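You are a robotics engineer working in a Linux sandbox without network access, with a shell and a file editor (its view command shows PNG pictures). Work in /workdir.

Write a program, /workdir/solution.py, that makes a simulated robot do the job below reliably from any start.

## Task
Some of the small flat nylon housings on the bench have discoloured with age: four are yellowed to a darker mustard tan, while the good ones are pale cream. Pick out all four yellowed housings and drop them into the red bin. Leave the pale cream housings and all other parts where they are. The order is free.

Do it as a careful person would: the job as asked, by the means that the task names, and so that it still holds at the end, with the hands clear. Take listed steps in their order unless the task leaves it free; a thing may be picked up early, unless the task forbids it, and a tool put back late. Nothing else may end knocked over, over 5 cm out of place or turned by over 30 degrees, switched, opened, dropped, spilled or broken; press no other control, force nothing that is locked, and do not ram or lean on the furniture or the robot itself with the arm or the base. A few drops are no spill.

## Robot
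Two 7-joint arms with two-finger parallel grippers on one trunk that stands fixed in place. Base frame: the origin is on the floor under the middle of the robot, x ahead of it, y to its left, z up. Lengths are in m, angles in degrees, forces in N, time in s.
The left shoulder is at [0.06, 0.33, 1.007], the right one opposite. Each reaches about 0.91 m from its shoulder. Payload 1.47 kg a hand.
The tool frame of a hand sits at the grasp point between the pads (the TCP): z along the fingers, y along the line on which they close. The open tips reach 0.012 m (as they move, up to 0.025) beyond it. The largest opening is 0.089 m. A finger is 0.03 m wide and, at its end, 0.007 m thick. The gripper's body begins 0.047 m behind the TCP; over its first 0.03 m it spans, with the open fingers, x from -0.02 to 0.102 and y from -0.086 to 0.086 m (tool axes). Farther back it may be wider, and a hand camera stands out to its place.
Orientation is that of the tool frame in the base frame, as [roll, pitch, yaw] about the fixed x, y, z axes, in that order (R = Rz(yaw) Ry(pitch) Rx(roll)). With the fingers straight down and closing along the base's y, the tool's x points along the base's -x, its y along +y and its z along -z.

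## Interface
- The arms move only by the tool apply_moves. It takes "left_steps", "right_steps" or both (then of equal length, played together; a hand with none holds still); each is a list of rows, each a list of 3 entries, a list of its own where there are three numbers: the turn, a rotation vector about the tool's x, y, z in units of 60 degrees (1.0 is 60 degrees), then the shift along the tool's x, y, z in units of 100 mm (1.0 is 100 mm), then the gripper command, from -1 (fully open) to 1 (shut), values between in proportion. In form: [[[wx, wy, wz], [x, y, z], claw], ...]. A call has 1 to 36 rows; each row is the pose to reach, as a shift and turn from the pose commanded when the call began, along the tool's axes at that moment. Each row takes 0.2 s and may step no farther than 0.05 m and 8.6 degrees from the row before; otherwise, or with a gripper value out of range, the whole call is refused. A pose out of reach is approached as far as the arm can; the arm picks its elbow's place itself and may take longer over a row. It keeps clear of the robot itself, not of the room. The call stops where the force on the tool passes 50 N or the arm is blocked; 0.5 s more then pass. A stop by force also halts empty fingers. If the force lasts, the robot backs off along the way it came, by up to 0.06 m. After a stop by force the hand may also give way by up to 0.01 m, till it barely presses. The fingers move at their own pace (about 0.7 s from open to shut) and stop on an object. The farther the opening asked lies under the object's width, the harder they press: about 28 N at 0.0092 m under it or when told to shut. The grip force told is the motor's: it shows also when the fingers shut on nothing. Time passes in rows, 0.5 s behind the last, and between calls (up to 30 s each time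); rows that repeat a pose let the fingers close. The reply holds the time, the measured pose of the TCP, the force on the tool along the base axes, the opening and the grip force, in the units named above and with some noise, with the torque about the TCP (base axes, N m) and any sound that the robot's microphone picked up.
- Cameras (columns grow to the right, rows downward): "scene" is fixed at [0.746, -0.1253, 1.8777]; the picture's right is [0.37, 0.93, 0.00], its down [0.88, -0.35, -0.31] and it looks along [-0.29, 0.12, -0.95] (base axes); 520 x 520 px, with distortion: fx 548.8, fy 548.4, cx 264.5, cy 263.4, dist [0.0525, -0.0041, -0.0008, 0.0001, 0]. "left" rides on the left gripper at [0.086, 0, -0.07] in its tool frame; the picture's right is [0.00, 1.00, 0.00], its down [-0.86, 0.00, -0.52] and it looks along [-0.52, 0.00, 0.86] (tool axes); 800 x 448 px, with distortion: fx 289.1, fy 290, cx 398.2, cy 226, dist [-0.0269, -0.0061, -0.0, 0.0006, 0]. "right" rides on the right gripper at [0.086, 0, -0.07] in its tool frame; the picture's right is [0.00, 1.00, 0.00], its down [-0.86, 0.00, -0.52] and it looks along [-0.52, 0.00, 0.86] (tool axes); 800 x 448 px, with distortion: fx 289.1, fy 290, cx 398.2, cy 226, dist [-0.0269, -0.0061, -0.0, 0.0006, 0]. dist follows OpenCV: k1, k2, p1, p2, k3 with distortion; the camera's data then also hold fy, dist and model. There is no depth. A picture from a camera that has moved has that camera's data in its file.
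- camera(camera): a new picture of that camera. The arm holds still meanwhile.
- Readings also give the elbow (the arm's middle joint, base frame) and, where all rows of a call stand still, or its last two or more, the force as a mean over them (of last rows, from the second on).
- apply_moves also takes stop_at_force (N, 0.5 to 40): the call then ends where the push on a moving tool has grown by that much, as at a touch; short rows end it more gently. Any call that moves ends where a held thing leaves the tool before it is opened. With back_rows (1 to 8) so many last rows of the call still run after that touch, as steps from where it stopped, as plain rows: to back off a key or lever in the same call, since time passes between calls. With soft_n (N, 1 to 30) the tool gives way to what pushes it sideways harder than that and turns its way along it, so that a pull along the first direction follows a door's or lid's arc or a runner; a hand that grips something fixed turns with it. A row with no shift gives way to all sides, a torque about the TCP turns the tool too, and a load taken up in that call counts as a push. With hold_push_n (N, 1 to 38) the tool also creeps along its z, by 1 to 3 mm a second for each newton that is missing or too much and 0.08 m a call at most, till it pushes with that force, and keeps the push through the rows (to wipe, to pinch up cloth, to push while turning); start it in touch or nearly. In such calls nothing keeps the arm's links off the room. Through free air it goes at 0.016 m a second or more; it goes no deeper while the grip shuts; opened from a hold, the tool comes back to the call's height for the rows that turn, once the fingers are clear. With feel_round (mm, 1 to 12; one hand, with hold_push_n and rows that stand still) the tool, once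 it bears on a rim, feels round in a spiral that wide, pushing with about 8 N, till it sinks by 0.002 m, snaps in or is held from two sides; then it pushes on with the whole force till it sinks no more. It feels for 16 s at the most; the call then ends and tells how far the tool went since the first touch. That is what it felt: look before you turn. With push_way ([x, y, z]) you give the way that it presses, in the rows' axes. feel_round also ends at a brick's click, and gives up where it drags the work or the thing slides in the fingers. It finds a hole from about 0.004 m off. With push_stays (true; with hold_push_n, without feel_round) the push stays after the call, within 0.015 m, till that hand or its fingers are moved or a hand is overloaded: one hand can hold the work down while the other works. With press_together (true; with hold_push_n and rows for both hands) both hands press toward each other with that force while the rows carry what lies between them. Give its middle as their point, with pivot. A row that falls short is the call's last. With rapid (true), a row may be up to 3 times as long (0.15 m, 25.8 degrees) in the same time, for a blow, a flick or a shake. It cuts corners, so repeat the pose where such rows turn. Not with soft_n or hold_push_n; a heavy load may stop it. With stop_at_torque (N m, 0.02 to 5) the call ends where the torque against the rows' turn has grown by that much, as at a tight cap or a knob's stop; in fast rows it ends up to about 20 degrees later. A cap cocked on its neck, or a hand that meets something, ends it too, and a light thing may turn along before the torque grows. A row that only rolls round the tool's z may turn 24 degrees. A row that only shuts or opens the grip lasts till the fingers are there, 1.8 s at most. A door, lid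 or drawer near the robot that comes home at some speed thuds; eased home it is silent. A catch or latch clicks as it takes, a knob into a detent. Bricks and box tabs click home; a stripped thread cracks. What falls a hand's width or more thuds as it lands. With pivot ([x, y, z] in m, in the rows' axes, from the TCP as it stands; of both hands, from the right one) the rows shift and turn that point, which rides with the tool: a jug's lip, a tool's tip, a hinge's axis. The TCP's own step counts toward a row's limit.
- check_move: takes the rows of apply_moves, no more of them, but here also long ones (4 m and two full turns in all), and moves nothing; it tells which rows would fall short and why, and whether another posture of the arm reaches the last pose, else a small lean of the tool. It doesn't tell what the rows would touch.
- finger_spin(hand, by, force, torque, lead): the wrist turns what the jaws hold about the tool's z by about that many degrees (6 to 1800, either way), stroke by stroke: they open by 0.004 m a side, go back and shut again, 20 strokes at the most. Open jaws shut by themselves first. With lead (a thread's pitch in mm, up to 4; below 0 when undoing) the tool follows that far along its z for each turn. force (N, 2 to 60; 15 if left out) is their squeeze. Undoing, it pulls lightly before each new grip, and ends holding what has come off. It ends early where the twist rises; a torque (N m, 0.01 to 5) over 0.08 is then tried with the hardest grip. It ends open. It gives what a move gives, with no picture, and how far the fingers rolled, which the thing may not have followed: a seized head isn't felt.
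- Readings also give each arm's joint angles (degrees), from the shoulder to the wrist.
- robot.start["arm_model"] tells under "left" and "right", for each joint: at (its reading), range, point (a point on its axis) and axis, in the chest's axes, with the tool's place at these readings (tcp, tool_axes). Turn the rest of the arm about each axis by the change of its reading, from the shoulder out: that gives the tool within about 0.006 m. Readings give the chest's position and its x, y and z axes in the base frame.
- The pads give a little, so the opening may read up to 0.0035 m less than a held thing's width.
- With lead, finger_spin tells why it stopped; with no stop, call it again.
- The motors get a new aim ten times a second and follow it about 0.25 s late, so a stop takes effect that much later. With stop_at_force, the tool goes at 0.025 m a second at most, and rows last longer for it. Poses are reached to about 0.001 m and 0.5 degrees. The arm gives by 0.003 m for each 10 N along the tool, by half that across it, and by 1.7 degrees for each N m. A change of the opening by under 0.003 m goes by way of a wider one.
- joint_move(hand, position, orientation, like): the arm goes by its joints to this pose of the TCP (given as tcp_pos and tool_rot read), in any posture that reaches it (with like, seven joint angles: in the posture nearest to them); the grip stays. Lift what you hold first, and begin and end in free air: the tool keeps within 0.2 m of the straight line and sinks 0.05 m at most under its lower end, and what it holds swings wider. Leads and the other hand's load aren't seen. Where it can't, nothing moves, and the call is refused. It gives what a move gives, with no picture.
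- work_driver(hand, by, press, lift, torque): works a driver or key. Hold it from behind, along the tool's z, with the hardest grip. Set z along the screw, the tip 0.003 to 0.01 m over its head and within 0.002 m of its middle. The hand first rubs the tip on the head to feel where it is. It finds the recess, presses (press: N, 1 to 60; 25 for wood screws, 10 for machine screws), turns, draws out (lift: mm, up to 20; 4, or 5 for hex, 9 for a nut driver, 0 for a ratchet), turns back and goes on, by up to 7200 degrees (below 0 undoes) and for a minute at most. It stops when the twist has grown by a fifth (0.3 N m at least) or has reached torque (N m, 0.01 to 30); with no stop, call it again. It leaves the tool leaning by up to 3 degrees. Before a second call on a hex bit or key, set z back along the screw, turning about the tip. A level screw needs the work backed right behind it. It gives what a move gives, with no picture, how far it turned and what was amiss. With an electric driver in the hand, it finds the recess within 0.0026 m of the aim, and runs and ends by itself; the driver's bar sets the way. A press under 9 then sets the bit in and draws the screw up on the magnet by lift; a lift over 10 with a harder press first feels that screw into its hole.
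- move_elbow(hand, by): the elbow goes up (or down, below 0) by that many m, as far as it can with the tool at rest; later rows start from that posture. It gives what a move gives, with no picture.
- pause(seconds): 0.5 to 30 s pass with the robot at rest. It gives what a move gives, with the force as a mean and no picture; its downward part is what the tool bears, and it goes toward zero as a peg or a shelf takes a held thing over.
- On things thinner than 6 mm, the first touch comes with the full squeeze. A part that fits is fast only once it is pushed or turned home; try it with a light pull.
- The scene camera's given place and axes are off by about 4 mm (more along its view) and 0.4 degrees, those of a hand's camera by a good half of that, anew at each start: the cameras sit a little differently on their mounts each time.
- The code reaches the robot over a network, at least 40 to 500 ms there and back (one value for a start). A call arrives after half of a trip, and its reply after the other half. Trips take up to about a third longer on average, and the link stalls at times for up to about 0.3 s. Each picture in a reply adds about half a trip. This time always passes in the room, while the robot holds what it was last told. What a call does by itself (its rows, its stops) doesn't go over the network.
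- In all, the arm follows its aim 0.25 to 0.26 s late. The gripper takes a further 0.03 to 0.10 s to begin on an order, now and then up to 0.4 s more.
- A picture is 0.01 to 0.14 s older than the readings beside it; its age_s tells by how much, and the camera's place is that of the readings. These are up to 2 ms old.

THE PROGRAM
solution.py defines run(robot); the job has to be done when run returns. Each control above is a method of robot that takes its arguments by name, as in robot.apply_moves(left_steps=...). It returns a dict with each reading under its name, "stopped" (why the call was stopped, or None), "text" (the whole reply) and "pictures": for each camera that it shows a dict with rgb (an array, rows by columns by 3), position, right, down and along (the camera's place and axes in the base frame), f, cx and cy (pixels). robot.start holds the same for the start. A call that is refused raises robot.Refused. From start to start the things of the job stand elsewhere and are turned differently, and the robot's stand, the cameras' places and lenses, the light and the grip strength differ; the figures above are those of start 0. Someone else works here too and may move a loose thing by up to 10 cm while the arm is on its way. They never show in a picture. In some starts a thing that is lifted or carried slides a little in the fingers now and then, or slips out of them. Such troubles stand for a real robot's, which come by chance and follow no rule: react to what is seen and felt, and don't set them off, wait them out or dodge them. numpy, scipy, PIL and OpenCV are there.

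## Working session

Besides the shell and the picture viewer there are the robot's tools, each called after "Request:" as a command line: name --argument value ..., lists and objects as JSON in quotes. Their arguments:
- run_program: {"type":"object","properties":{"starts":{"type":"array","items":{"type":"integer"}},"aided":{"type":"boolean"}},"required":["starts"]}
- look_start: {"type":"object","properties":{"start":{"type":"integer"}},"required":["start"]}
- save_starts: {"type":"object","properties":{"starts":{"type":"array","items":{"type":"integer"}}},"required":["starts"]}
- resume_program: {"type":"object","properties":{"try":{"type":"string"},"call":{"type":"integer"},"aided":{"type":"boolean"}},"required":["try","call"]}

Start 0 reads:
time: 0.0
left_tcp_pos: [0.3821, 0.0856, 1.1851]
left_tool_rot: [-180.0, 0.0, -180.0]
left_wrist_force: [0.3, 0.8, 0.8]
left_ft_torque: [0.04, 0.01, 0.02]
left_grip_width: 0.0888
left_gripper_force: 0.2
left_joint angles: [35.4, -10.0, 1.5, 91.5, 0.3, 98.5, -143.1]
left_elbow: [0.0574, 0.3274, 1.3059]
right_tcp_pos: [0.3392, -0.1954, 1.1595]
right_tool_rot: [-180.0, 0.0, 180.0]
right_wrist_force: [0.2, -0.6, -0.3]
right_ft_torque: [0.01, 0.02, -0.01]
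right_grip_width: 0.0889
right_gripper_force: 0.1
right_joint angles: [69.1, -34.8, -26.9, 111.6, -15.2, 99.8, -136.1]
right_elbow: [0.0378, -0.4564, 1.275]
chest position: [-0.0001, -0.0, 1.0071]
chest axes: [[1.0, -0.0002, 0.0], [0.0002, 1.0, 0.0], [0.0, 0.0, 1.0]]
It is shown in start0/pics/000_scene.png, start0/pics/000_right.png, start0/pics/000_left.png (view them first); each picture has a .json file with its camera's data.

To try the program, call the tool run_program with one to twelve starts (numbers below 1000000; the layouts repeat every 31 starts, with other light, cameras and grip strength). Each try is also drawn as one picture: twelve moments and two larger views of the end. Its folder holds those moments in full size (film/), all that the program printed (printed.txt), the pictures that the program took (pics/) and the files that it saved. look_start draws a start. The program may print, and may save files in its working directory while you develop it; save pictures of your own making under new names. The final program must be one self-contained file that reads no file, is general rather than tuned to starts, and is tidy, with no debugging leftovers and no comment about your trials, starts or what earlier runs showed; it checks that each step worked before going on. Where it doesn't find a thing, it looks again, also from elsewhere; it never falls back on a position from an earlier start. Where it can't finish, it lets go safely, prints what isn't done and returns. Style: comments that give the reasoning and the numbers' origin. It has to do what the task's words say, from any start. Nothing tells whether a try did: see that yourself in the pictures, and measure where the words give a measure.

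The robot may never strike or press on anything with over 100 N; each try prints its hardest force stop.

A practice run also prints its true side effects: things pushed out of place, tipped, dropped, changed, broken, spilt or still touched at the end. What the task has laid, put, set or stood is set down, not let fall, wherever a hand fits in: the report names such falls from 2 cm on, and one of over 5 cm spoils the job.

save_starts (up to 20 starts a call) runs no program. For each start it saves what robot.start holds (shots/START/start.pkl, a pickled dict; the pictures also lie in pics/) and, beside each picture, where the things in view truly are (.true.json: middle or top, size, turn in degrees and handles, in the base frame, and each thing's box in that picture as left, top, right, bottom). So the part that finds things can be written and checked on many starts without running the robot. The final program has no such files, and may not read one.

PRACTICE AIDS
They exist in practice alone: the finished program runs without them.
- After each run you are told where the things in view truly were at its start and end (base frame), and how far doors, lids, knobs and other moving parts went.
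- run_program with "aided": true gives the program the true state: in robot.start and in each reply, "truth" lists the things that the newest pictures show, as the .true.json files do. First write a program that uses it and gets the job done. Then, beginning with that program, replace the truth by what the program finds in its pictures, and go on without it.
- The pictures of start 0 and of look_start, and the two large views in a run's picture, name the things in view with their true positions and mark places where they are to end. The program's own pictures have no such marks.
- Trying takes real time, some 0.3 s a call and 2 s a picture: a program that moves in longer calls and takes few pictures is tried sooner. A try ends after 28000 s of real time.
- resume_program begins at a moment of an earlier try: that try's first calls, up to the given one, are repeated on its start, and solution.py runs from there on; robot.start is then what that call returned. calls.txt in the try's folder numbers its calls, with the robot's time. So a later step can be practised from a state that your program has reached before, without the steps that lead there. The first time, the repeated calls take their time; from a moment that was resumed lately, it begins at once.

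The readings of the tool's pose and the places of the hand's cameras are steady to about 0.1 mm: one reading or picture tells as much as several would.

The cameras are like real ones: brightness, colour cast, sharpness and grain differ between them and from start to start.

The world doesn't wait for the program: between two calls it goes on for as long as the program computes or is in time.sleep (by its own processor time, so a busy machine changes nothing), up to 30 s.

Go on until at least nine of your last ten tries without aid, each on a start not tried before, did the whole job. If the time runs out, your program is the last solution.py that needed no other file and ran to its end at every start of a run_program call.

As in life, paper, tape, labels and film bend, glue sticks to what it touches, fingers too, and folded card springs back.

```bash
cd /workdir; ls -laR . | head -50; for f in start0/pics/*.json; do echo $f; cat $f; echo; done; nproc; python3 -c "import cv2, scipy, numpy; print(cv2.__version__, scipy.__version__, numpy.__version__)"
```

```text
.:
total 16
drwxr-xr-x  4 agent agent 4096 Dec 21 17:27 .
drwxr-xr-x 22 root  root  4096 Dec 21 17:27 ..
drwxr-xr-x  2 agent agent 4096 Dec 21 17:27 pics
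drwxr-xr-x  3 agent agent 4096 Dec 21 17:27 start0

./pics:
total 8
drwxr-xr-x 2 agent agent 4096 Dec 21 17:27 .
drwxr-xr-x 4 agent agent 4096 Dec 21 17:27 ..

./start0:
total 12
drwxr-xr-x 3 agent agent 4096 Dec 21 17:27 .
drwxr-xr-x 4 agent agent 4096 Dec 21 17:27 ..
drwxr-xr-x 2 agent agent 4096 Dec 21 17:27 pics

./start0/pics:
total 1304
drwxr-xr-x 2 agent agent   4096 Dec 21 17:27 .
drwxr-xr-x 3 agent agent   4096 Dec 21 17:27 ..
-rw-r--r-- 1 agent agent    269 Jan  1  1970 000_left.json
-rw-r--r-- 1 agent agent 490158 Jan  1  1970 000_left.png
-rw-r--r-- 1 agent agent    271 Jan  1  1970 000_right.json
-rw-r--r-- 1 agent agent 438785 Jan  1  1970 000_right.png
-rw-r--r-- 1 agent agent    275 Jan  1  1970 000_scene.json
-rw-r--r-- 1 agent agent 379649 Jan  1  1970 000_scene.png
start0/pics/000_left.json
{"position": [0.2968, 0.0859, 1.2549], "right": [0.0012, 1.0, 0.001], "down": [0.856, -0.0015, 0.5169], "along": [0.5169, 0.0002, -0.856], "f": 289.1, "cx": 398.2, "cy": 226.0, "fy": 290.0, "dist": [-0.0269, -0.0061, -0.0, 0.0006, 0], "model": "radial", "age_s": 0.028}
start0/pics/000_right.json
{"position": [0.2534, -0.1949, 1.2299], "right": [0.0016, 1.0, 0.0012], "down": [0.856, -0.0019, 0.5169], "along": [0.5169, 0.0002, -0.856], "f": 289.1, "cx": 398.2, "cy": 226.0, "fy": 290.0, "dist": [-0.0269, -0.0061, -0.0, 0.0006, 0], "model": "radial", "age_s": 0.023}
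start0/pics/000_scene.json
{"position": [0.746, -0.1253, 1.8777], "right": [0.3701, 0.929, 0.0], "down": [0.8823, -0.3516, -0.3129], "along": [-0.2907, 0.1158, -0.9498], "f": 548.8, "cx": 264.5, "cy": 263.4, "fy": 548.4, "dist": [0.0525, -0.0041, -0.0008, 0.0001, 0], "model": "radial", "age_s": 0.042}
2
4.12.0 1.16.1 2.3.5
```

View /workdir/start0/pics/000_scene.png

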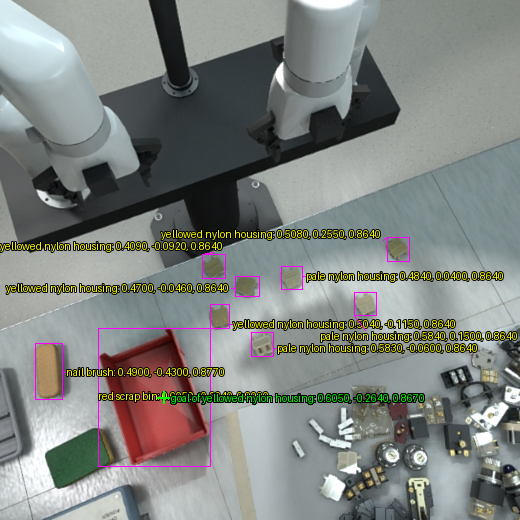

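View /workdir/start0/pics/000_right.png

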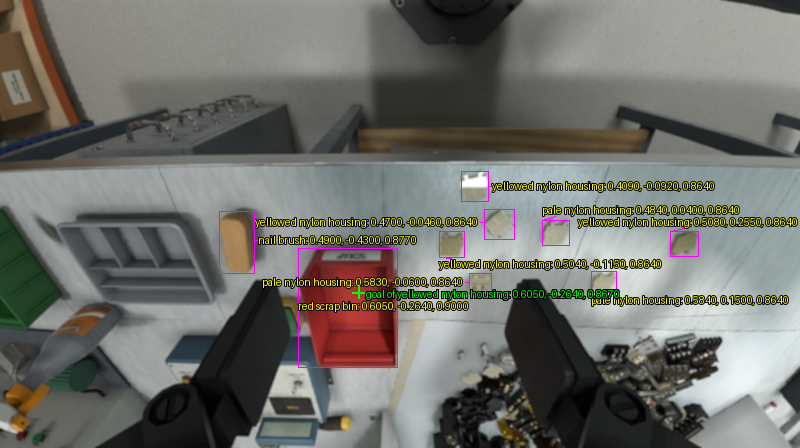

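View /workdir/start0/pics/000_left.png

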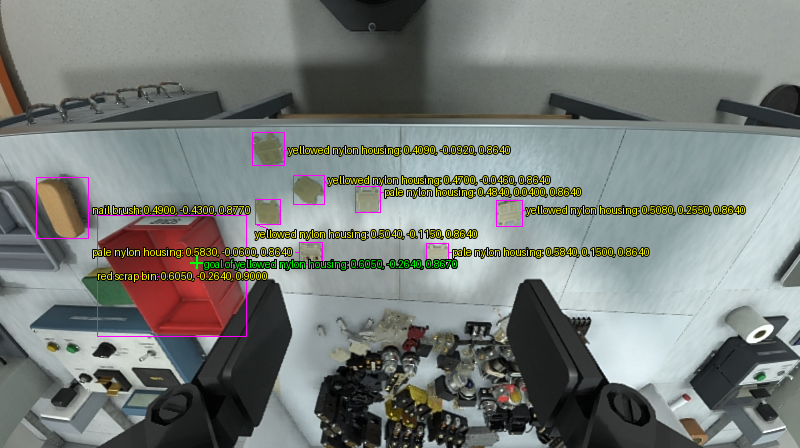

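Request:
save_starts --starts '[0,1,2,3,4,5,6,7,8,9,10,11,12,13,14,15,16,17,18,19]'

```text
shots/0: start.pkl, pics/000_scene.true.json, pics/000_right.true.json, pics/000_left.true.json
shots/1: start.pkl, pics/000_scene.true.json, pics/000_right.true.json, pics/000_left.true.json
shots/2: start.pkl, pics/000_scene.true.json, pics/000_right.true.json, pics/000_left.true.json
shots/3: start.pkl, pics/000_scene.true.json, pics/000_right.true.json, pics/000_left.true.json
shots/4: start.pkl, pics/000_scene.true.json, pics/000_right.true.json, pics/000_left.true.json
shots/5: start.pkl, pics/000_scene.true.json, pics/000_right.true.json, pics/000_left.true.json
shots/6: start.pkl, pics/000_scene.true.json, pics/000_right.true.json, pics/000_left.true.json
shots/7: start.pkl, pics/000_scene.true.json, pics/000_right.true.json, pics/000_left.true.json
shots/8: start.pkl, pics/000_scene.true.json, pics/000_right.true.json, pics/000_left.true.json
shots/9: start.pkl, pics/000_scene.true.json, pics/000_right.true.json, pics/000_left.true.json
shots/10: start.pkl, pics/000_scene.true.json, pics/000_right.true.json, pics/000_left.true.json
shots/11: start.pkl, pics/000_scene.true.json, pics/000_right.true.json, pics/000_left.true.json
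shots/12: start.pkl, pics/000_scene.true.json, pics/000_right.true.json, pics/000_left.true.json
shots/13: start.pkl, pics/000_scene.true.json, pics/000_right.true.json, pics/000_left.true.json
shots/14: start.pkl, pics/000_scene.true.json, pics/000_right.true.json, pics/000_left.true.json
shots/15: start.pkl, pics/000_scene.true.json, pics/000_right.true.json, pics/000_left.true.json
shots/16: start.pkl, pics/000_scene.true.json, pics/000_right.true.json, pics/000_left.true.json
shots/17: start.pkl, pics/000_scene.true.json, pics/000_right.true.json, pics/000_left.true.json
shots/18: start.pkl, pics/000_scene.true.json, pics/000_right.true.json, pics/000_left.true.json
shots/19: start.pkl, pics/000_scene.true.json, pics/000_right.true.json, pics/000_left.true.json
```

```bash
cd /workdir; ls -R shots/0; cat shots/0/pics/000_scene.true.json; echo; python3 -c "
import pickle
s=pickle.load(open('shots/0/start.pkl','rb'))
for k,v in s.items():
    if k=='pictures':
        for c,p in v.items(): print(c,{a:(b if a!='rgb' else b.shape) for a,b in p.items()})
    else: print(k,':',v)
"
```

```text
shots/0:
pics
start.pkl

shots/0/pics:
000_left.json
000_left.png
000_left.true.json
000_right.json
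000_right.png
000_right.true.json
000_scene.json
000_scene.png
000_scene.true.json
{"time_s": 0.0, "things": [{"name": "yellowed nylon housing", "centre": [0.504, -0.115, 0.864], "size": [0.036, 0.039, 0.008], "yaw": -95.0, "tilt": 0, "foot_top_z": [0.86, 0.868], "box": [210, 304, 229, 328]}, {"name": "red scrap bin", "centre": [0.605, -0.264, 0.9], "size": [0.13, 0.19, 0.08], "yaw": -90.0, "tilt": 0, "foot_top_z": [0.86, 0.941], "handles": [[0.513, -0.265, 0.9]], "box": [98, 328, 210, 466]}, {"name": "yellowed nylon housing", "centre": [0.409, -0.092, 0.864], "size": [0.036, 0.039, 0.008], "yaw": -78.0, "tilt": 0, "foot_top_z": [0.86, 0.868], "box": [202, 254, 225, 278]}, {"name": "yellowed nylon housing", "centre": [0.508, 0.255, 0.864], "size": [0.036, 0.039, 0.008], "yaw": 103.0, "tilt": 0, "foot_top_z": [0.86, 0.868], "box": [387, 237, 409, 261]}, {"name": "yellowed nylon housing", "centre": [0.47, -0.046, 0.864], "size": [0.036, 0.039, 0.008], "yaw": 138.0, "tilt": 0, "foot_top_z": [0.86, 0.868], "box": [235, 276, 259, 296]}, {"name": "pale nylon housing", "centre": [0.484, 0.04, 0.864], "size": [0.036, 0.039, 0.008], "yaw": -90.0, "tilt": 0, "foot_top_z": [0.86, 0.868], "box": [281, 266, 302, 289]}, {"name": "pale nylon housing", "centre": [0.584, 0.15, 0.864], "size": [0.036, 0.039, 0.008], "yaw": -90.0, "tilt": 0, "foot_top_z": [0.86, 0.868], "box": [354, 292, 376, 315]}, {"name": "nail brush", "centre": [0.49, -0.43, 0.877], "size": [0.095, 0.036, 0.034], "yaw": -10.0, "tilt": 0, "foot_top_z": [0.86, 0.894], "box": [35, 343, 62, 399]}, {"name": "pale nylon housing", "centre": [0.583, -0.06, 0.864], "size": [0.036, 0.039, 0.008], "yaw": -90.0, "tilt": 0, "foot_top_z": [0.86, 0.868], "box": [251, 332, 273, 356]}]}
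stopped : None
text : time: 0.0
left_tcp_pos: [0.3821, 0.0856, 1.1851]
left_tool_rot: [-180.0, 0.0, -180.0]
left_wrist_force: [0.3, 0.8, 0.8]
left_ft_torque: [0.04, 0.01, 0.02]
left_grip_width: 0.0888
left_gripper_force: 0.2
left_joint angles: [35.4, -10.0, 1.5, 91.5, 0.3, 98.5, -143.1]
left_elbow: [0.0574, 0.3274, 1.3059]
right_tcp_pos: [0.3392, -0.1954, 1.1595]
right_tool_rot: [-180.0, 0.0, 180.0]
right_wrist_force: [0.2, -0.6, -0.3]
right_ft_torque: [0.01, 0.02, -0.01]
right_grip_width: 0.0889
right_gripper_force: 0.1
right_joint angles: [69.1, -34.8, -26.9, 111.6, -15.2, 99.8, -136.1]
right_elbow: [0.0378, -0.4564, 1.275]
chest position: [-0.0001, -0.0, 1.0071]
chest axes: [[1.0, -0.0002, 0.0], [0.0002, 1.0, 0.0], [0.0, 0.0, 1.0]]
time : 0.0
left_tcp_pos : [0.3821, 0.0856, 1.1851]
left_tool_rot : [-180.0, 0.0, -180.0]
left_wrist_force : [0.3, 0.8, 0.8]
left_ft_torque : [0.04, 0.01, 0.02]
left_grip_width : 0.0888
left_gripper_force : 0.2
left_joint angles : [35.4, -10.0, 1.5, 91.5, 0.3, 98.5, -143.1]
left_elbow : [0.0574, 0.3274, 1.3059]
right_tcp_pos : [0.3392, -0.1954, 1.1595]
right_tool_rot : [-180.0, 0.0, 180.0]
right_wrist_force : [0.2, -0.6, -0.3]
right_ft_torque : [0.01, 0.02, -0.01]
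right_grip_width : 0.0889
right_gripper_force : 0.1
right_joint angles : [69.1, -34.8, -26.9, 111.6, -15.2, 99.8, -136.1]
right_elbow : [0.0378, -0.4564, 1.275]
chest position : [-0.0001, -0.0, 1.0071]
chest axes : [[1.0, -0.0002, 0.0], [0.0002, 1.0, 0.0], [0.0, 0.0, 1.0]]
scene {'position': array([ 0.746 , -0.1253,  1.8777]), 'right': array([0.3701, 0.929 , 0.    ]), 'down': array([ 0.8823, -0.3516, -0.3129]), 'along': array([-0.2907,  0.1158, -0.9498]), 'f': 548.8, 'cx': 264.5, 'cy': 263.4, 'fy': 548.4, 'dist': array([ 0.0525, -0.0041, -0.0008,  0.0001,  0.    ]), 'model': 'radial', 'age_s': 0.042, 'rgb': (520, 520, 3)}
right {'position': array([ 0.2534, -0.1949,  1.2299]), 'right': array([0.0016, 1.    , 0.0012]), 'down': array([ 0.856 , -0.0019,  0.5169]), 'along': array([ 5.169e-01,  2.000e-04, -8.560e-01]), 'f': 289.1, 'cx': 398.2, 'cy': 226.0, 'fy': 290.0, 'dist': array([-0.0269, -0.0061, -0.    ,  0.0006,  0.    ]), 'model': 'radial', 'age_s': 0.023, 'rgb': (448, 800, 3)}
left {'position': array([0.2968, 0.0859, 1.2549]), 'right': array([0.0012, 1.    , 0.001 ]), 'down': array([ 0.856 , -0.0015,  0.5169]), 'along': array([ 5.169e-01,  2.000e-04, -8.560e-01]), 'f': 289.1, 'cx': 398.2, 'cy': 226.0, 'fy': 290.0, 'dist': array([-0.0269, -0.0061, -0.    ,  0.0006,  0.    ]), 'model': 'radial', 'age_s': 0.028, 'rgb': (448, 800, 3)}
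arm_model : {'left': {'at': [35.36, -9.99, 1.55, 91.51, 0.27, 98.47, -143.08], 'range': [[-175.0, 175.0], [-116.0, 118.0], [-175.0, 175.0], [-3.0, 181.0], [-175.0, 175.0], [-95.0, 178.0], [-175.0, 175.0]], 'point': [[0.06, 0.33, 0.0], [0.06, 0.33, 0.0], [0.0186, 0.3594, 0.2886], [0.0599, 0.3283, 0.2977], [0.3214, 0.1314, 0.4248], [0.3214, 0.1314, 0.4248], [0.3821, 0.0857, 0.3278]], 'axis': [[0.0, 0.0, -1.0], [0.5788, 0.8155, 0.0], [0.1414, -0.1004, -0.9849], [0.6003, 0.7998, 0.0047], [-0.7907, 0.5943, -0.1473], [0.6008, 0.7994, 0.0], [0.0, 0.0, 1.0]], 'slides': [False, False, False, False, False, False, False], 'tcp': [0.3821, 0.0857, 0.178], 'tool_axes': [[-1.0, 0.0002, 0.0], [0.0002, 1.0, 0.0], [0.0, 0.0, -1.0]]}, 'right': {'at': [69.1, -34.78, -26.86, 111.65, -15.15, 99.78, -136.11], 'range': [[-175.0, 175.0], [-116.0, 118.0], [-175.0, 175.0], [-3.0, 181.0], [-175.0, 175.0], [-95.0, 178.0], [-175.0, 175.0]], 'point': [[0.06, -0.33, 0.0], [0.06, -0.33, 0.0], [0.0004, -0.4861, 0.2407], [0.0363, -0.4587, 0.2674], [0.2844, -0.2482, 0.3993], [0.2844, -0.2482, 0.3993], [0.3392, -0.1955, 0.3023]], 'axis': [[0.0, 0.0, 1.0], [-0.9342, 0.3567, 0.0], [-0.2035, -0.5329, 0.8213], [-0.701, 0.6649, 0.2578], [0.7103, 0.683, 0.1701], [-0.6931, 0.7208, 0.0002], [0.0, 0.0002, -1.0]], 'slides': [False, False, False, False, False, False, False], 'tcp': [0.3392, -0.1954, 0.1525], 'tool_axes': [[-1.0, 0.0002, 0.0], [0.0002, 1.0, 0.0002], [0.0, 0.0002, -1.0]]}}
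```

Request:
save_starts --starts '[20,21,22,23,24,25,26,27,28,29,30]'

```text
shots/20: start.pkl, pics/000_scene.true.json, pics/000_right.true.json, pics/000_left.true.json
shots/21: start.pkl, pics/000_scene.true.json, pics/000_right.true.json, pics/000_left.true.json
shots/22: start.pkl, pics/000_scene.true.json, pics/000_right.true.json, pics/000_left.true.json
shots/23: start.pkl, pics/000_scene.true.json, pics/000_right.true.json, pics/000_left.true.json
shots/24: start.pkl, pics/000_scene.true.json, pics/000_right.true.json, pics/000_left.true.json
shots/25: start.pkl, pics/000_scene.true.json, pics/000_right.true.json, pics/000_left.true.json
shots/26: start.pkl, pics/000_scene.true.json, pics/000_right.true.json, pics/000_left.true.json
shots/27: start.pkl, pics/000_scene.true.json, pics/000_right.true.json, pics/000_left.true.json
shots/28: start.pkl, pics/000_scene.true.json, pics/000_right.true.json, pics/000_left.true.json
shots/29: start.pkl, pics/000_scene.true.json, pics/000_right.true.json, pics/000_left.true.json
shots/30: start.pkl, pics/000_scene.true.json, pics/000_right.true.json, pics/000_left.true.json
```

```bash
cd /workdir; mkdir -p dev; cat > dev/sheet.py <<'E'
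import pickle,json,numpy as np,cv2,sys
for g in range(4):
    ims=[]
    for i in range(g*9,min(g*9+9,31)):
        try: s=pickle.load(open(f'shots/{i}/start.pkl','rb'))
        except Exception: continue
        im=s['pictures']['scene']['rgb'][...,::-1].copy()
        cv2.putText(im,str(i),(5,25),0,0.8,(0,255,255),2)
        ims.append(im)
    while len(ims)<9: ims.append(np.zeros((520,520,3),np.uint8))
    cv2.imwrite(f'dev/scene{g}.png',np.vstack([np.hstack(ims[k*3:k*3+3]) for k in range(3)]))
E
python3 dev/sheet.py
python3 - <<'E'
import pickle,json,numpy as np
for i in range(31):
    try: s=pickle.load(open(f'/workdir/shots/{i}/start.pkl','rb'))
    except: continue
    th={}
    for c in ['scene','left','right']:
        for t in json.load(open(f'/workdir/shots/{i}/pics/000_{c}.true.json'))['things']:
            th.setdefault((t['name'],tuple(t['centre'])),[t,''])[1]+=c[0]
    print(i,'L',s['left_tcp_pos'],s['left_tool_rot'],'R',s['right_tcp_pos'],'cam',s['pictures']['scene']['position'],s['chest position'])
    print('   ','; '.join(f"{k[0].split()[0][:3]} {k[1][0]:.3f},{k[1][1]:.3f},{k[1][2]:.3f} y{v[0]['yaw']:.0f} {v[1] if v[1]!='slr' else ''}" for k,v in sorted(th.items())))
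E
```

```text
0 L [0.3821, 0.0856, 1.1851] [-180.0, 0.0, -180.0] R [0.3392, -0.1954, 1.1595] cam [ 0.746  -0.1253  1.8777] [-0.0001, -0.0, 1.0071]
    nai 0.490,-0.430,0.877 y-10 ; pal 0.484,0.040,0.864 y-90 ; pal 0.583,-0.060,0.864 y-90 ; pal 0.584,0.150,0.864 y-90 ; red 0.605,-0.264,0.900 y-90 ; yel 0.409,-0.092,0.864 y-78 ; yel 0.470,-0.046,0.864 y138 ; yel 0.504,-0.115,0.864 y-95 ; yel 0.508,0.255,0.864 y103 
1 L [0.3612, 0.1512, 1.2514] [180.0, 0.0, 180.0] R [0.371, -0.1253, 1.2] cam [ 0.6529 -0.1677  1.8436] [-0.0, 0.0001, 1.007]
    pal 0.534,0.040,0.864 y-90 ; pal 0.633,-0.060,0.864 y-90 ; red 0.525,-0.228,0.900 y170 ; yel 0.484,0.104,0.864 y24 ; yel 0.564,0.225,0.864 y-86 ; yel 0.571,-0.059,0.864 y-92 ; yel 0.645,0.052,0.864 y23 
2 L [0.372, 0.1213, 1.2368] [180.0, 0.1, 180.0] R [0.3571, -0.1607, 1.1938] cam [ 0.7423 -0.3064  1.8198] [-0.0, -0.0002, 1.0072]
    pal 0.534,-0.010,0.864 y-90 ; pal 0.634,-0.110,0.864 y-90 ; red 0.535,-0.321,0.900 y44 ; yel 0.465,-0.016,0.864 y39 ; yel 0.491,0.100,0.864 y-60 ; yel 0.612,0.016,0.864 y-56 ; yel 0.705,-0.081,0.864 y-21 
3 L [0.3435, 0.1879, 1.2552] [-180.0, 0.0, 180.0] R [0.3763, -0.1079, 1.2214] cam [0.5072 0.1953 2.0023] [0.0, -0.0, 1.0068]
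    pal 0.484,0.040,0.864 y-90 ; pal 0.583,-0.060,0.864 y-90 ; red 0.606,-0.215,0.900 y-155 ; yel 0.426,-0.181,0.864 y-170 ; yel 0.477,0.448,0.864 y23 ; yel 0.634,0.221,0.864 y-19 ; yel 0.647,-0.009,0.864 y1 
4 L [0.3412, 0.192, 1.1626] [179.9, -0.1, -180.0] R [0.3828, -0.0828, 1.1575] cam [0.6981 0.1148 1.8817] [0.0001, -0.0, 1.007]
    pal 0.584,0.090,0.864 y-90 ; pal 0.684,-0.010,0.864 y-90 ; red 0.597,-0.172,0.900 y-151 ; yel 0.548,0.229,0.864 y-51 ; yel 0.566,0.337,0.864 y-164 ; yel 0.689,0.084,0.864 y165 ; yel 0.748,0.097,0.864 y177 
5 L [0.348, 0.1797, 1.198] [180.0, 0.0, -180.0] R [0.3765, -0.1076, 1.2102] cam [ 0.481  -0.1058  1.9126] [0.0002, -0.0, 1.007]
    nai 0.490,-0.380,0.877 y-10 ; pal 0.484,0.090,0.864 y-90 ; pal 0.584,-0.010,0.864 y-90 ; pal 0.584,0.200,0.864 y-90 ; red 0.562,-0.190,0.900 y-129 ; yel 0.424,0.177,0.864 y-115 ; yel 0.576,0.261,0.864 y69 ; yel 0.648,0.040,0.864 y40 ; yel 0.655,0.181,0.864 y-124 
6 L [0.3075, 0.242, 1.2192] [-180.0, 0.0, -180.0] R [0.3204, -0.0063, 1.1959] cam [0.262  0.0363 1.955 ] [-0.0001, 0.0001, 1.0071]
    pal 0.484,0.090,0.864 y-90 ; pal 0.583,-0.010,0.864 y-90 ; red 0.594,-0.187,0.900 y77 ; yel 0.397,0.103,0.864 y-99 ; yel 0.405,0.208,0.864 y111 ; yel 0.488,0.400,0.864 y-95 ; yel 0.501,0.340,0.864 y47 
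7 L [0.3165, 0.2306, 1.1773] [180.0, 0.0, 180.0] R [0.309, -0.0851, 1.2522] cam [0.658  0.2815 1.9262] [0.0, -0.0, 1.007]
    pal 0.534,0.040,0.864 y-90 ; red 0.576,-0.244,0.900 y13 ; yel 0.452,-0.048,0.864 y-32 ; yel 0.464,0.264,0.864 y-58 ; yel 0.490,0.422,0.864 y-140 ; yel 0.711,0.061,0.864 y-125 
8 L [0.3745, 0.1145, 1.1985] [-180.0, 0.0, -180.0] R [0.3299, -0.211, 1.1983] cam [ 0.7594 -0.0094  2.2079] [-0.0001, 0.0, 1.0071]
    pal 0.533,-0.010,0.864 y-90 ; pal 0.634,0.100,0.864 y-90 ; red 0.555,-0.293,0.900 y79 ; yel 0.459,0.080,0.864 y78 ; yel 0.559,-0.149,0.864 y-12 ; yel 0.592,0.180,0.864 y-40 ; yel 0.630,-0.052,0.864 y-19 
9 L [0.3411, 0.1921, 1.1761] [180.0, 0.0, -180.0] R [0.3677, -0.1348, 1.2162] cam [ 0.7622 -0.0147  1.9118] [0.0001, -0.0, 1.007]
    pal 0.534,-0.010,0.864 y-90 ; pal 0.634,-0.110,0.864 y-90 ; pal 0.634,0.100,0.864 y-90 ; red 0.531,-0.334,0.900 y-6 ; yel 0.447,0.235,0.864 y17 ; yel 0.557,0.209,0.864 y69 ; yel 0.588,0.316,0.864 y-39 ; yel 0.702,-0.150,0.864 y-3 
10 L [0.3478, 0.1797, 1.2153] [180.0, 0.0, 180.0] R [0.4574, -0.0715, 1.1582] cam [0.4909 0.1526 1.9184] [0.0, 0.0001, 1.0068]Traceback (most recent call last):
  File "<stdin>", line 10, in <module>
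  File "<stdin>", line 10, in <genexpr>
KeyError: 'yaw'
```

```bash
cd /workdir; python3 - <<'E'
import pickle,json,numpy as np
for i in range(10,31):
    s=pickle.load(open(f'/workdir/shots/{i}/start.pkl','rb'))
    th={}
    for c in ['scene','left','right']:
        for t in json.load(open(f'/workdir/shots/{i}/pics/000_{c}.true.json'))['things']:
            th.setdefault((t['name'],tuple(t['centre'])),[t,''])[1]+=c[0]
    print(i,'L',s['left_tcp_pos'],'R',s['right_tcp_pos'],'cam',s['pictures']['scene']['position'])
    print('   ','; '.join(f"{k[0].split()[0][:3]} {k[1][0]:.3f},{k[1][1]:.3f},{k[1][2]:.3f} y{v[0].get('yaw',999):.0f} {v[1] if v[1]!='slr' else ''}" for k,v in sorted(th.items())))
E
cat shots/10/pics/000_scene.true.json
```

```text
10 L [0.3478, 0.1797, 1.2153] R [0.4574, -0.0715, 1.1582] cam [0.4909 0.1526 1.9184]
    pal 0.484,0.040,0.864 y-90 ; pal 0.583,-0.060,0.864 y-90 ; pal 0.584,0.150,0.864 y-90 ; red 0.506,-0.224,0.900 y-44 ; scr 0.761,0.077,0.867 y999 ; tub 0.755,-0.027,0.865 y-160 ; tub 0.757,0.028,0.865 y-24 ; tub 0.771,0.023,0.873 y-82 ; tub 0.777,-0.070,0.865 y-172 ; tub 0.783,-0.018,0.865 y-134 ; tub 0.783,0.021,0.865 y-100 ; tub 0.796,-0.004,0.873 y-121 ; yel 0.401,-0.042,0.864 y-161 ; yel 0.458,0.162,0.864 y-158 ; yel 0.540,0.227,0.864 y-17 ; yel 0.631,0.270,0.864 y113 
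11 L [0.3287, 0.213, 1.2368] R [0.3714, -0.1242, 1.2143] cam [0.4523 0.128  1.9506]
    pal 0.534,0.040,0.864 y-90 ; pal 0.633,-0.060,0.864 y-90 ; red 0.652,-0.188,0.900 y-77 ; yel 0.465,-0.112,0.864 y-68 ; yel 0.562,0.346,0.864 y12 ; yel 0.631,0.086,0.864 y50 ; yel 0.701,0.095,0.864 y-110 
12 L [0.3493, 0.1767, 1.1973] R [0.3142, -0.0631, 1.2354] cam [ 0.6116 -0.1892  1.845 ]
    pal 0.534,0.090,0.864 y-90 ; pal 0.634,0.200,0.864 y-90 ; red 0.527,-0.186,0.900 y87 ; yel 0.460,-0.003,0.864 y105 ; yel 0.498,0.237,0.864 y-85 ; yel 0.525,0.318,0.864 y-120 ; yel 0.534,-0.069,0.864 y17 
13 L [0.3239, 0.22, 1.2412] R [0.3762, -0.1087, 1.1882] cam [0.559  0.0359 1.9956]
    pal 0.484,0.040,0.864 y-90 ; pal 0.584,-0.060,0.864 y-90 ; red 0.584,-0.253,0.900 y172 ; yel 0.441,0.189,0.864 y-152 ; yel 0.460,-0.107,0.864 y23 ; yel 0.632,0.435,0.864 y-180 ; yel 0.636,0.240,0.864 y141 
14 L [0.3313, 0.2085, 1.184] R [0.3828, -0.0825, 1.2273] cam [0.6493 0.1435 1.9515]
    pal 0.534,0.040,0.864 y-90 ; pal 0.633,-0.060,0.864 y-90 ; pal 0.634,0.150,0.864 y-90 ; red 0.551,-0.229,0.900 y-133 ; yel 0.503,0.316,0.864 y-146 ; yel 0.536,0.421,0.864 y-120 ; yel 0.569,0.192,0.864 y-91 ; yel 0.649,0.040,0.864 y-157 
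15 L [0.3485, 0.1786, 1.1951] R [0.3665, -0.1374, 1.1983] cam [ 0.4953 -0.092   1.9421]
    pal 0.534,0.040,0.864 y-90 ; pal 0.634,-0.060,0.864 y-90 ; pal 0.634,0.150,0.864 y-90 ; red 0.533,-0.276,0.900 y175 ; yel 0.462,0.103,0.864 y89 ; yel 0.555,0.353,0.864 y-118 ; yel 0.688,0.201,0.864 y-170 ; yel 0.696,-0.057,0.864 y74 
16 L [0.307, 0.0916, 1.2499] R [0.3603, -0.1536, 1.1911] cam [ 0.6721 -0.055   1.9359]
    pal 0.533,-0.010,0.864 y-90 ; pal 0.633,-0.110,0.864 y-90 ; red 0.525,-0.278,0.900 y113 ; yel 0.472,0.383,0.864 y-101 ; yel 0.568,0.093,0.864 y126 ; yel 0.572,-0.086,0.864 y-101 ; yel 0.678,-0.178,0.864 y-34 
17 L [0.3315, 0.2086, 1.2502] R [0.3806, -0.0924, 1.2166] cam [ 0.618  -0.068   1.8676]
    pal 0.484,0.040,0.864 y-90 ; pal 0.583,-0.060,0.864 y-90 ; red 0.569,-0.168,0.900 y-93 ; yel 0.414,0.174,0.864 y173 ; yel 0.446,-0.021,0.864 y-54 ; yel 0.568,0.008,0.864 y103 ; yel 0.604,0.247,0.864 y-148 
18 L [0.315, 0.2327, 1.2269] R [0.308, -0.0878, 1.2416] cam [0.8256 0.0537 1.8957]
    pal 0.534,0.090,0.864 y-90 ; red 0.651,-0.176,0.900 y-7 ; yel 0.453,0.198,0.864 y-12 ; yel 0.464,0.132,0.864 y-125 ; yel 0.537,-0.048,0.864 y-51 ; yel 0.652,0.395,0.864 y45 
19 L [0.3107, 0.2384, 1.2282] R [0.4166, -0.5123, 1.1675] cam [0.7892 0.0835 2.0027]
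    coi 0.772,-0.498,0.924 y999 ; deg 0.660,-0.700,0.972 y-80 ; gre 0.530,-0.830,0.900 y-90 ; lam 0.772,-0.544,0.924 y999 ; nai 0.490,-0.380,0.877 y-10 ; pal 0.484,0.090,0.864 y-90 ; par 0.530,-0.550,0.875 y-90 ; red 0.520,-0.150,0.900 y-78 ; spo 0.650,-0.370,0.876 y999 ; tes 0.766,-0.418,0.929 y999 ; yel 0.566,0.460,0.864 y152 ; yel 0.567,0.361,0.864 y153 ; yel 0.644,0.221,0.864 y-77 ; yel 0.661,-0.049,0.864 y4 
20 L [0.3496, 0.1771, 1.207] R [0.3806, -0.0927, 1.1635] cam [0.7355 0.0112 1.8734]
    pal 0.584,-0.010,0.864 y-90 ; pal 0.684,-0.110,0.864 y-90 ; red 0.570,-0.198,0.900 y11 ; yel 0.583,0.321,0.864 y88 ; yel 0.644,0.185,0.864 y37 ; yel 0.736,0.073,0.864 y-89 ; yel 0.749,-0.035,0.864 y31 
21 L [0.3512, 0.1732, 1.2494] R [0.3775, -0.1028, 1.2313] cam [ 0.8692 -0.0034  1.8981]
    pal 0.583,-0.010,0.864 y-90 ; red 0.599,-0.216,0.900 y-83 ; yel 0.526,0.029,0.864 y-71 ; yel 0.547,0.114,0.864 y158 ; yel 0.749,-0.038,0.864 y-160 ; yel 0.762,0.378,0.864 y36 
22 L [0.3846, 0.2577, 1.1939] R [0.3786, -0.0993, 1.2372] cam [0.6387 0.2521 1.9014]
    pal 0.484,0.040,0.864 y-90 ; pal 0.584,-0.060,0.864 y-90 ; pal 0.584,0.150,0.864 y-90 ; red 0.548,-0.264,0.900 y100 ; yel 0.404,0.206,0.864 y-33 ; yel 0.501,0.354,0.864 y-105 ; yel 0.656,-0.116,0.864 y119 ; yel 0.658,0.102,0.864 y105 
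23 L [0.337, 0.1993, 1.1527] R [0.3177, -0.0416, 1.2382] cam [0.6263 0.2083 1.9012]
    pal 0.534,-0.010,0.864 y-90 ; pal 0.634,0.100,0.864 y-90 ; red 0.560,-0.259,0.900 y69 ; yel 0.461,-0.007,0.864 y7 ; yel 0.494,0.322,0.864 y143 ; yel 0.650,0.261,0.864 y-83 ; yel 0.696,0.190,0.864 y141 
24 L [0.3264, 0.2164, 1.244] R [0.3156, -0.0547, 1.2476] cam [ 0.6669 -0.2204  1.8742]
    pal 0.484,0.090,0.864 y-90 ; red 0.592,-0.192,0.900 y-169 ; yel 0.441,0.345,0.864 y-166 ; yel 0.455,0.228,0.864 y-140 ; yel 0.491,0.017,0.864 y89 ; yel 0.524,0.207,0.864 y154 
25 L [0.3226, 0.222, 1.1798] R [0.3995, -0.5419, 1.2256] cam [0.7331 0.0294 1.9995]
    deg 0.755,-0.670,1.040 y999 ; nai 0.590,-0.380,0.877 y-10 ; pal 0.584,0.090,0.864 y-90 ; par 0.630,-0.550,0.875 y-90 ; red 0.599,-0.227,0.900 y170 ; yel 0.548,0.358,0.864 y23 ; yel 0.556,0.145,0.864 y1 ; yel 0.718,0.323,0.864 y-90 ; yel 0.761,0.015,0.864 y13 
26 L [0.3495, 0.1766, 1.236] R [0.363, -0.1467, 1.191] cam [0.5788 0.0432 2.2903]
    pal 0.534,0.040,0.864 y-90 ; pal 0.633,-0.060,0.864 y-90 ; red 0.514,-0.259,0.900 y-89 ; yel 0.467,0.150,0.864 y84 ; yel 0.564,0.395,0.864 y41 ; yel 0.646,0.000,0.864 y52 ; yel 0.708,-0.103,0.864 y62 
27 L [0.3673, 0.1354, 1.2461] R [0.3645, -0.1435, 1.2462] cam [0.3942 0.1491 1.9097]
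    pal 0.533,-0.010,0.864 y-90 ; red 0.603,-0.273,0.900 y-136 ; yel 0.467,-0.006,0.864 y-164 ; yel 0.496,-0.092,0.864 y-82 ; yel 0.513,0.244,0.864 y3 ; yel 0.711,0.023,0.864 y44 
28 L [0.3346, 0.2032, 1.2316] R [0.3733, -0.1184, 1.2169] cam [ 0.6173 -0.0097  1.9719]
    pal 0.534,0.040,0.864 y-90 ; pal 0.634,-0.060,0.864 y-90 ; red 0.555,-0.251,0.900 y-7 ; yel 0.462,-0.016,0.864 y120 ; yel 0.568,0.462,0.864 y57 ; yel 0.682,-0.167,0.864 y118 ; yel 0.703,0.132,0.864 y-174 
29 L [0.3343, 0.2037, 1.227] R [0.3834, -0.0803, 1.2131] cam [ 0.603  -0.1512  1.9014]
    pal 0.534,0.040,0.864 y-90 ; pal 0.633,-0.060,0.864 y-90 ; red 0.523,-0.227,0.900 y-154 ; yel 0.516,-0.017,0.864 y11 ; yel 0.585,0.207,0.864 y-154 ; yel 0.586,0.331,0.864 y159 ; yel 0.703,0.255,0.864 y-77 
30 L [0.4159, 0.2804, 1.2369] R [0.3683, -0.133, 1.1642] cam [0.661  0.1792 1.8853]
    pal 0.584,-0.010,0.864 y-90 ; pal 0.684,-0.110,0.864 y-90 ; red 0.550,-0.282,0.900 y-95 ; yel 0.544,-0.096,0.864 y32 ; yel 0.552,0.241,0.864 y23 ; yel 0.572,0.174,0.864 y-148 ; yel 0.622,0.299,0.864 y174 
{"time_s": 0.0, "things": [{"name": "yellowed nylon housing", "centre": [0.401, -0.042, 0.864], "size": [0.036, 0.039, 0.008], "yaw": -161.0, "tilt": 0, "foot_top_z": [0.86, 0.868], "box": [260, 252, 280, 271]}, {"name": "red scrap bin", "centre": [0.506, -0.224, 0.9], "size": [0.13, 0.19, 0.08], "yaw": -44.0, "tilt": 0, "foot_top_z": [0.86, 0.94], "handles": [[0.442, -0.29, 0.9]], "box": [150, 152, 219, 254]}, {"name": "yellowed nylon housing", "centre": [0.458, 0.162, 0.864], "size": [0.036, 0.039, 0.008], "yaw": -158.0, "tilt": 0, "foot_top_z": [0.86, 0.868], "box": [272, 345, 291, 366]}, {"name": "yellowed nylon housing", "centre": [0.54, 0.227, 0.864], "size": [0.036, 0.039, 0.008], "yaw": -17.0, "tilt": 0, "foot_top_z":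 [0.86, 0.868], "box": [251, 388, 267, 409]}, {"name": "yellowed nylon housing", "centre": [0.631, 0.27, 0.864], "size": [0.036, 0.039, 0.008], "yaw": 113.0, "tilt": 0, "foot_top_z": [0.86, 0.868], "box": [217, 423, 239, 445]}, {"name": "pale nylon housing", "centre": [0.484, 0.04, 0.864], "size": [0.036, 0.039, 0.008], "yaw": -90.0, "tilt": 0, "foot_top_z": [0.86, 0.868], "box": [240, 300, 260, 318]}, {"name": "pale nylon housing", "centre": [0.583, -0.06, 0.864], "size": [0.036, 0.039, 0.008], "yaw": -90.0, "tilt": 0, "foot_top_z": [0.86, 0.868], "box": [184, 276, 203, 293]}, {"name": "pale nylon housing", "centre": [0.584, 0.15, 0.864], "size": [0.036, 0.039, 0.008], "yaw": -90.0, "tilt": 0, "foot_top_z": [0.86, 0.868], "box": [217, 363, 237, 382]}, {"name": "tubular connector", "centre": [0.755, -0.027, 0.865], "size": [0.028, 0.011, 0.008], "yaw": -160.0, "tilt": 0, "foot_top_z": [0.861, 0.869], "box": [121, 323, 134, 334]}, {"name": "tubular connector", "centre": [0.757, 0.028, 0.865], "size": [0.028, 0.011, 0.008], "yaw": -24.0, "tilt": 0, "foot_top_z": [0.861, 0.869], "box": [129, 349, 142, 354]}, {"name": "tubular connector", "centre": [0.771, 0.023, 0.873], "size": [0.028, 0.011, 0.008], "yaw": -82.0, "tilt": 0, "foot_top_z": [0.869, 0.877], "box": [122, 345, 132, 358]}, {"name": "tubular connector", "centre": [0.777, -0.07, 0.865], "size": [0.028, 0.011, 0.008], "yaw": -172.0, "tilt": 0, "foot_top_z": [0.861, 0.869], "box": [104, 309, 118, 319]}, {"name": "tubular connector", "centre": [0.783, -0.018, 0.865], "size": [0.028, 0.011, 0.008], "yaw": -134.0, "tilt": 0, "foot_top_z": [0.861, 0.869], "box": [114, 330, 121, 343]}, {"name": "screw bag", "centre": [0.761, 0.077, 0.867], "corners": [[0.806, 0.091, 0.869], [0.74, 0.119, 0.865], [0.717, 0.061, 0.866], [0.779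, 0.036, 0.864]], "top_z": 0.88, "box": [113, 356, 159, 392]}, {"name": "tubular connector", "centre": [0.783, 0.021, 0.865], "size": [0.028, 0.011, 0.008], "yaw": -100.0, "tilt": 0, "foot_top_z": [0.861, 0.869], "box": [119, 347, 126, 360]}, {"name": "tubular connector", "centre": [0.796, -0.004, 0.873], "size": [0.028, 0.011, 0.008], "yaw": -121.0, "tilt": 0, "foot_top_z": [0.869, 0.877], "box": [107, 339, 116, 352]}]}
```

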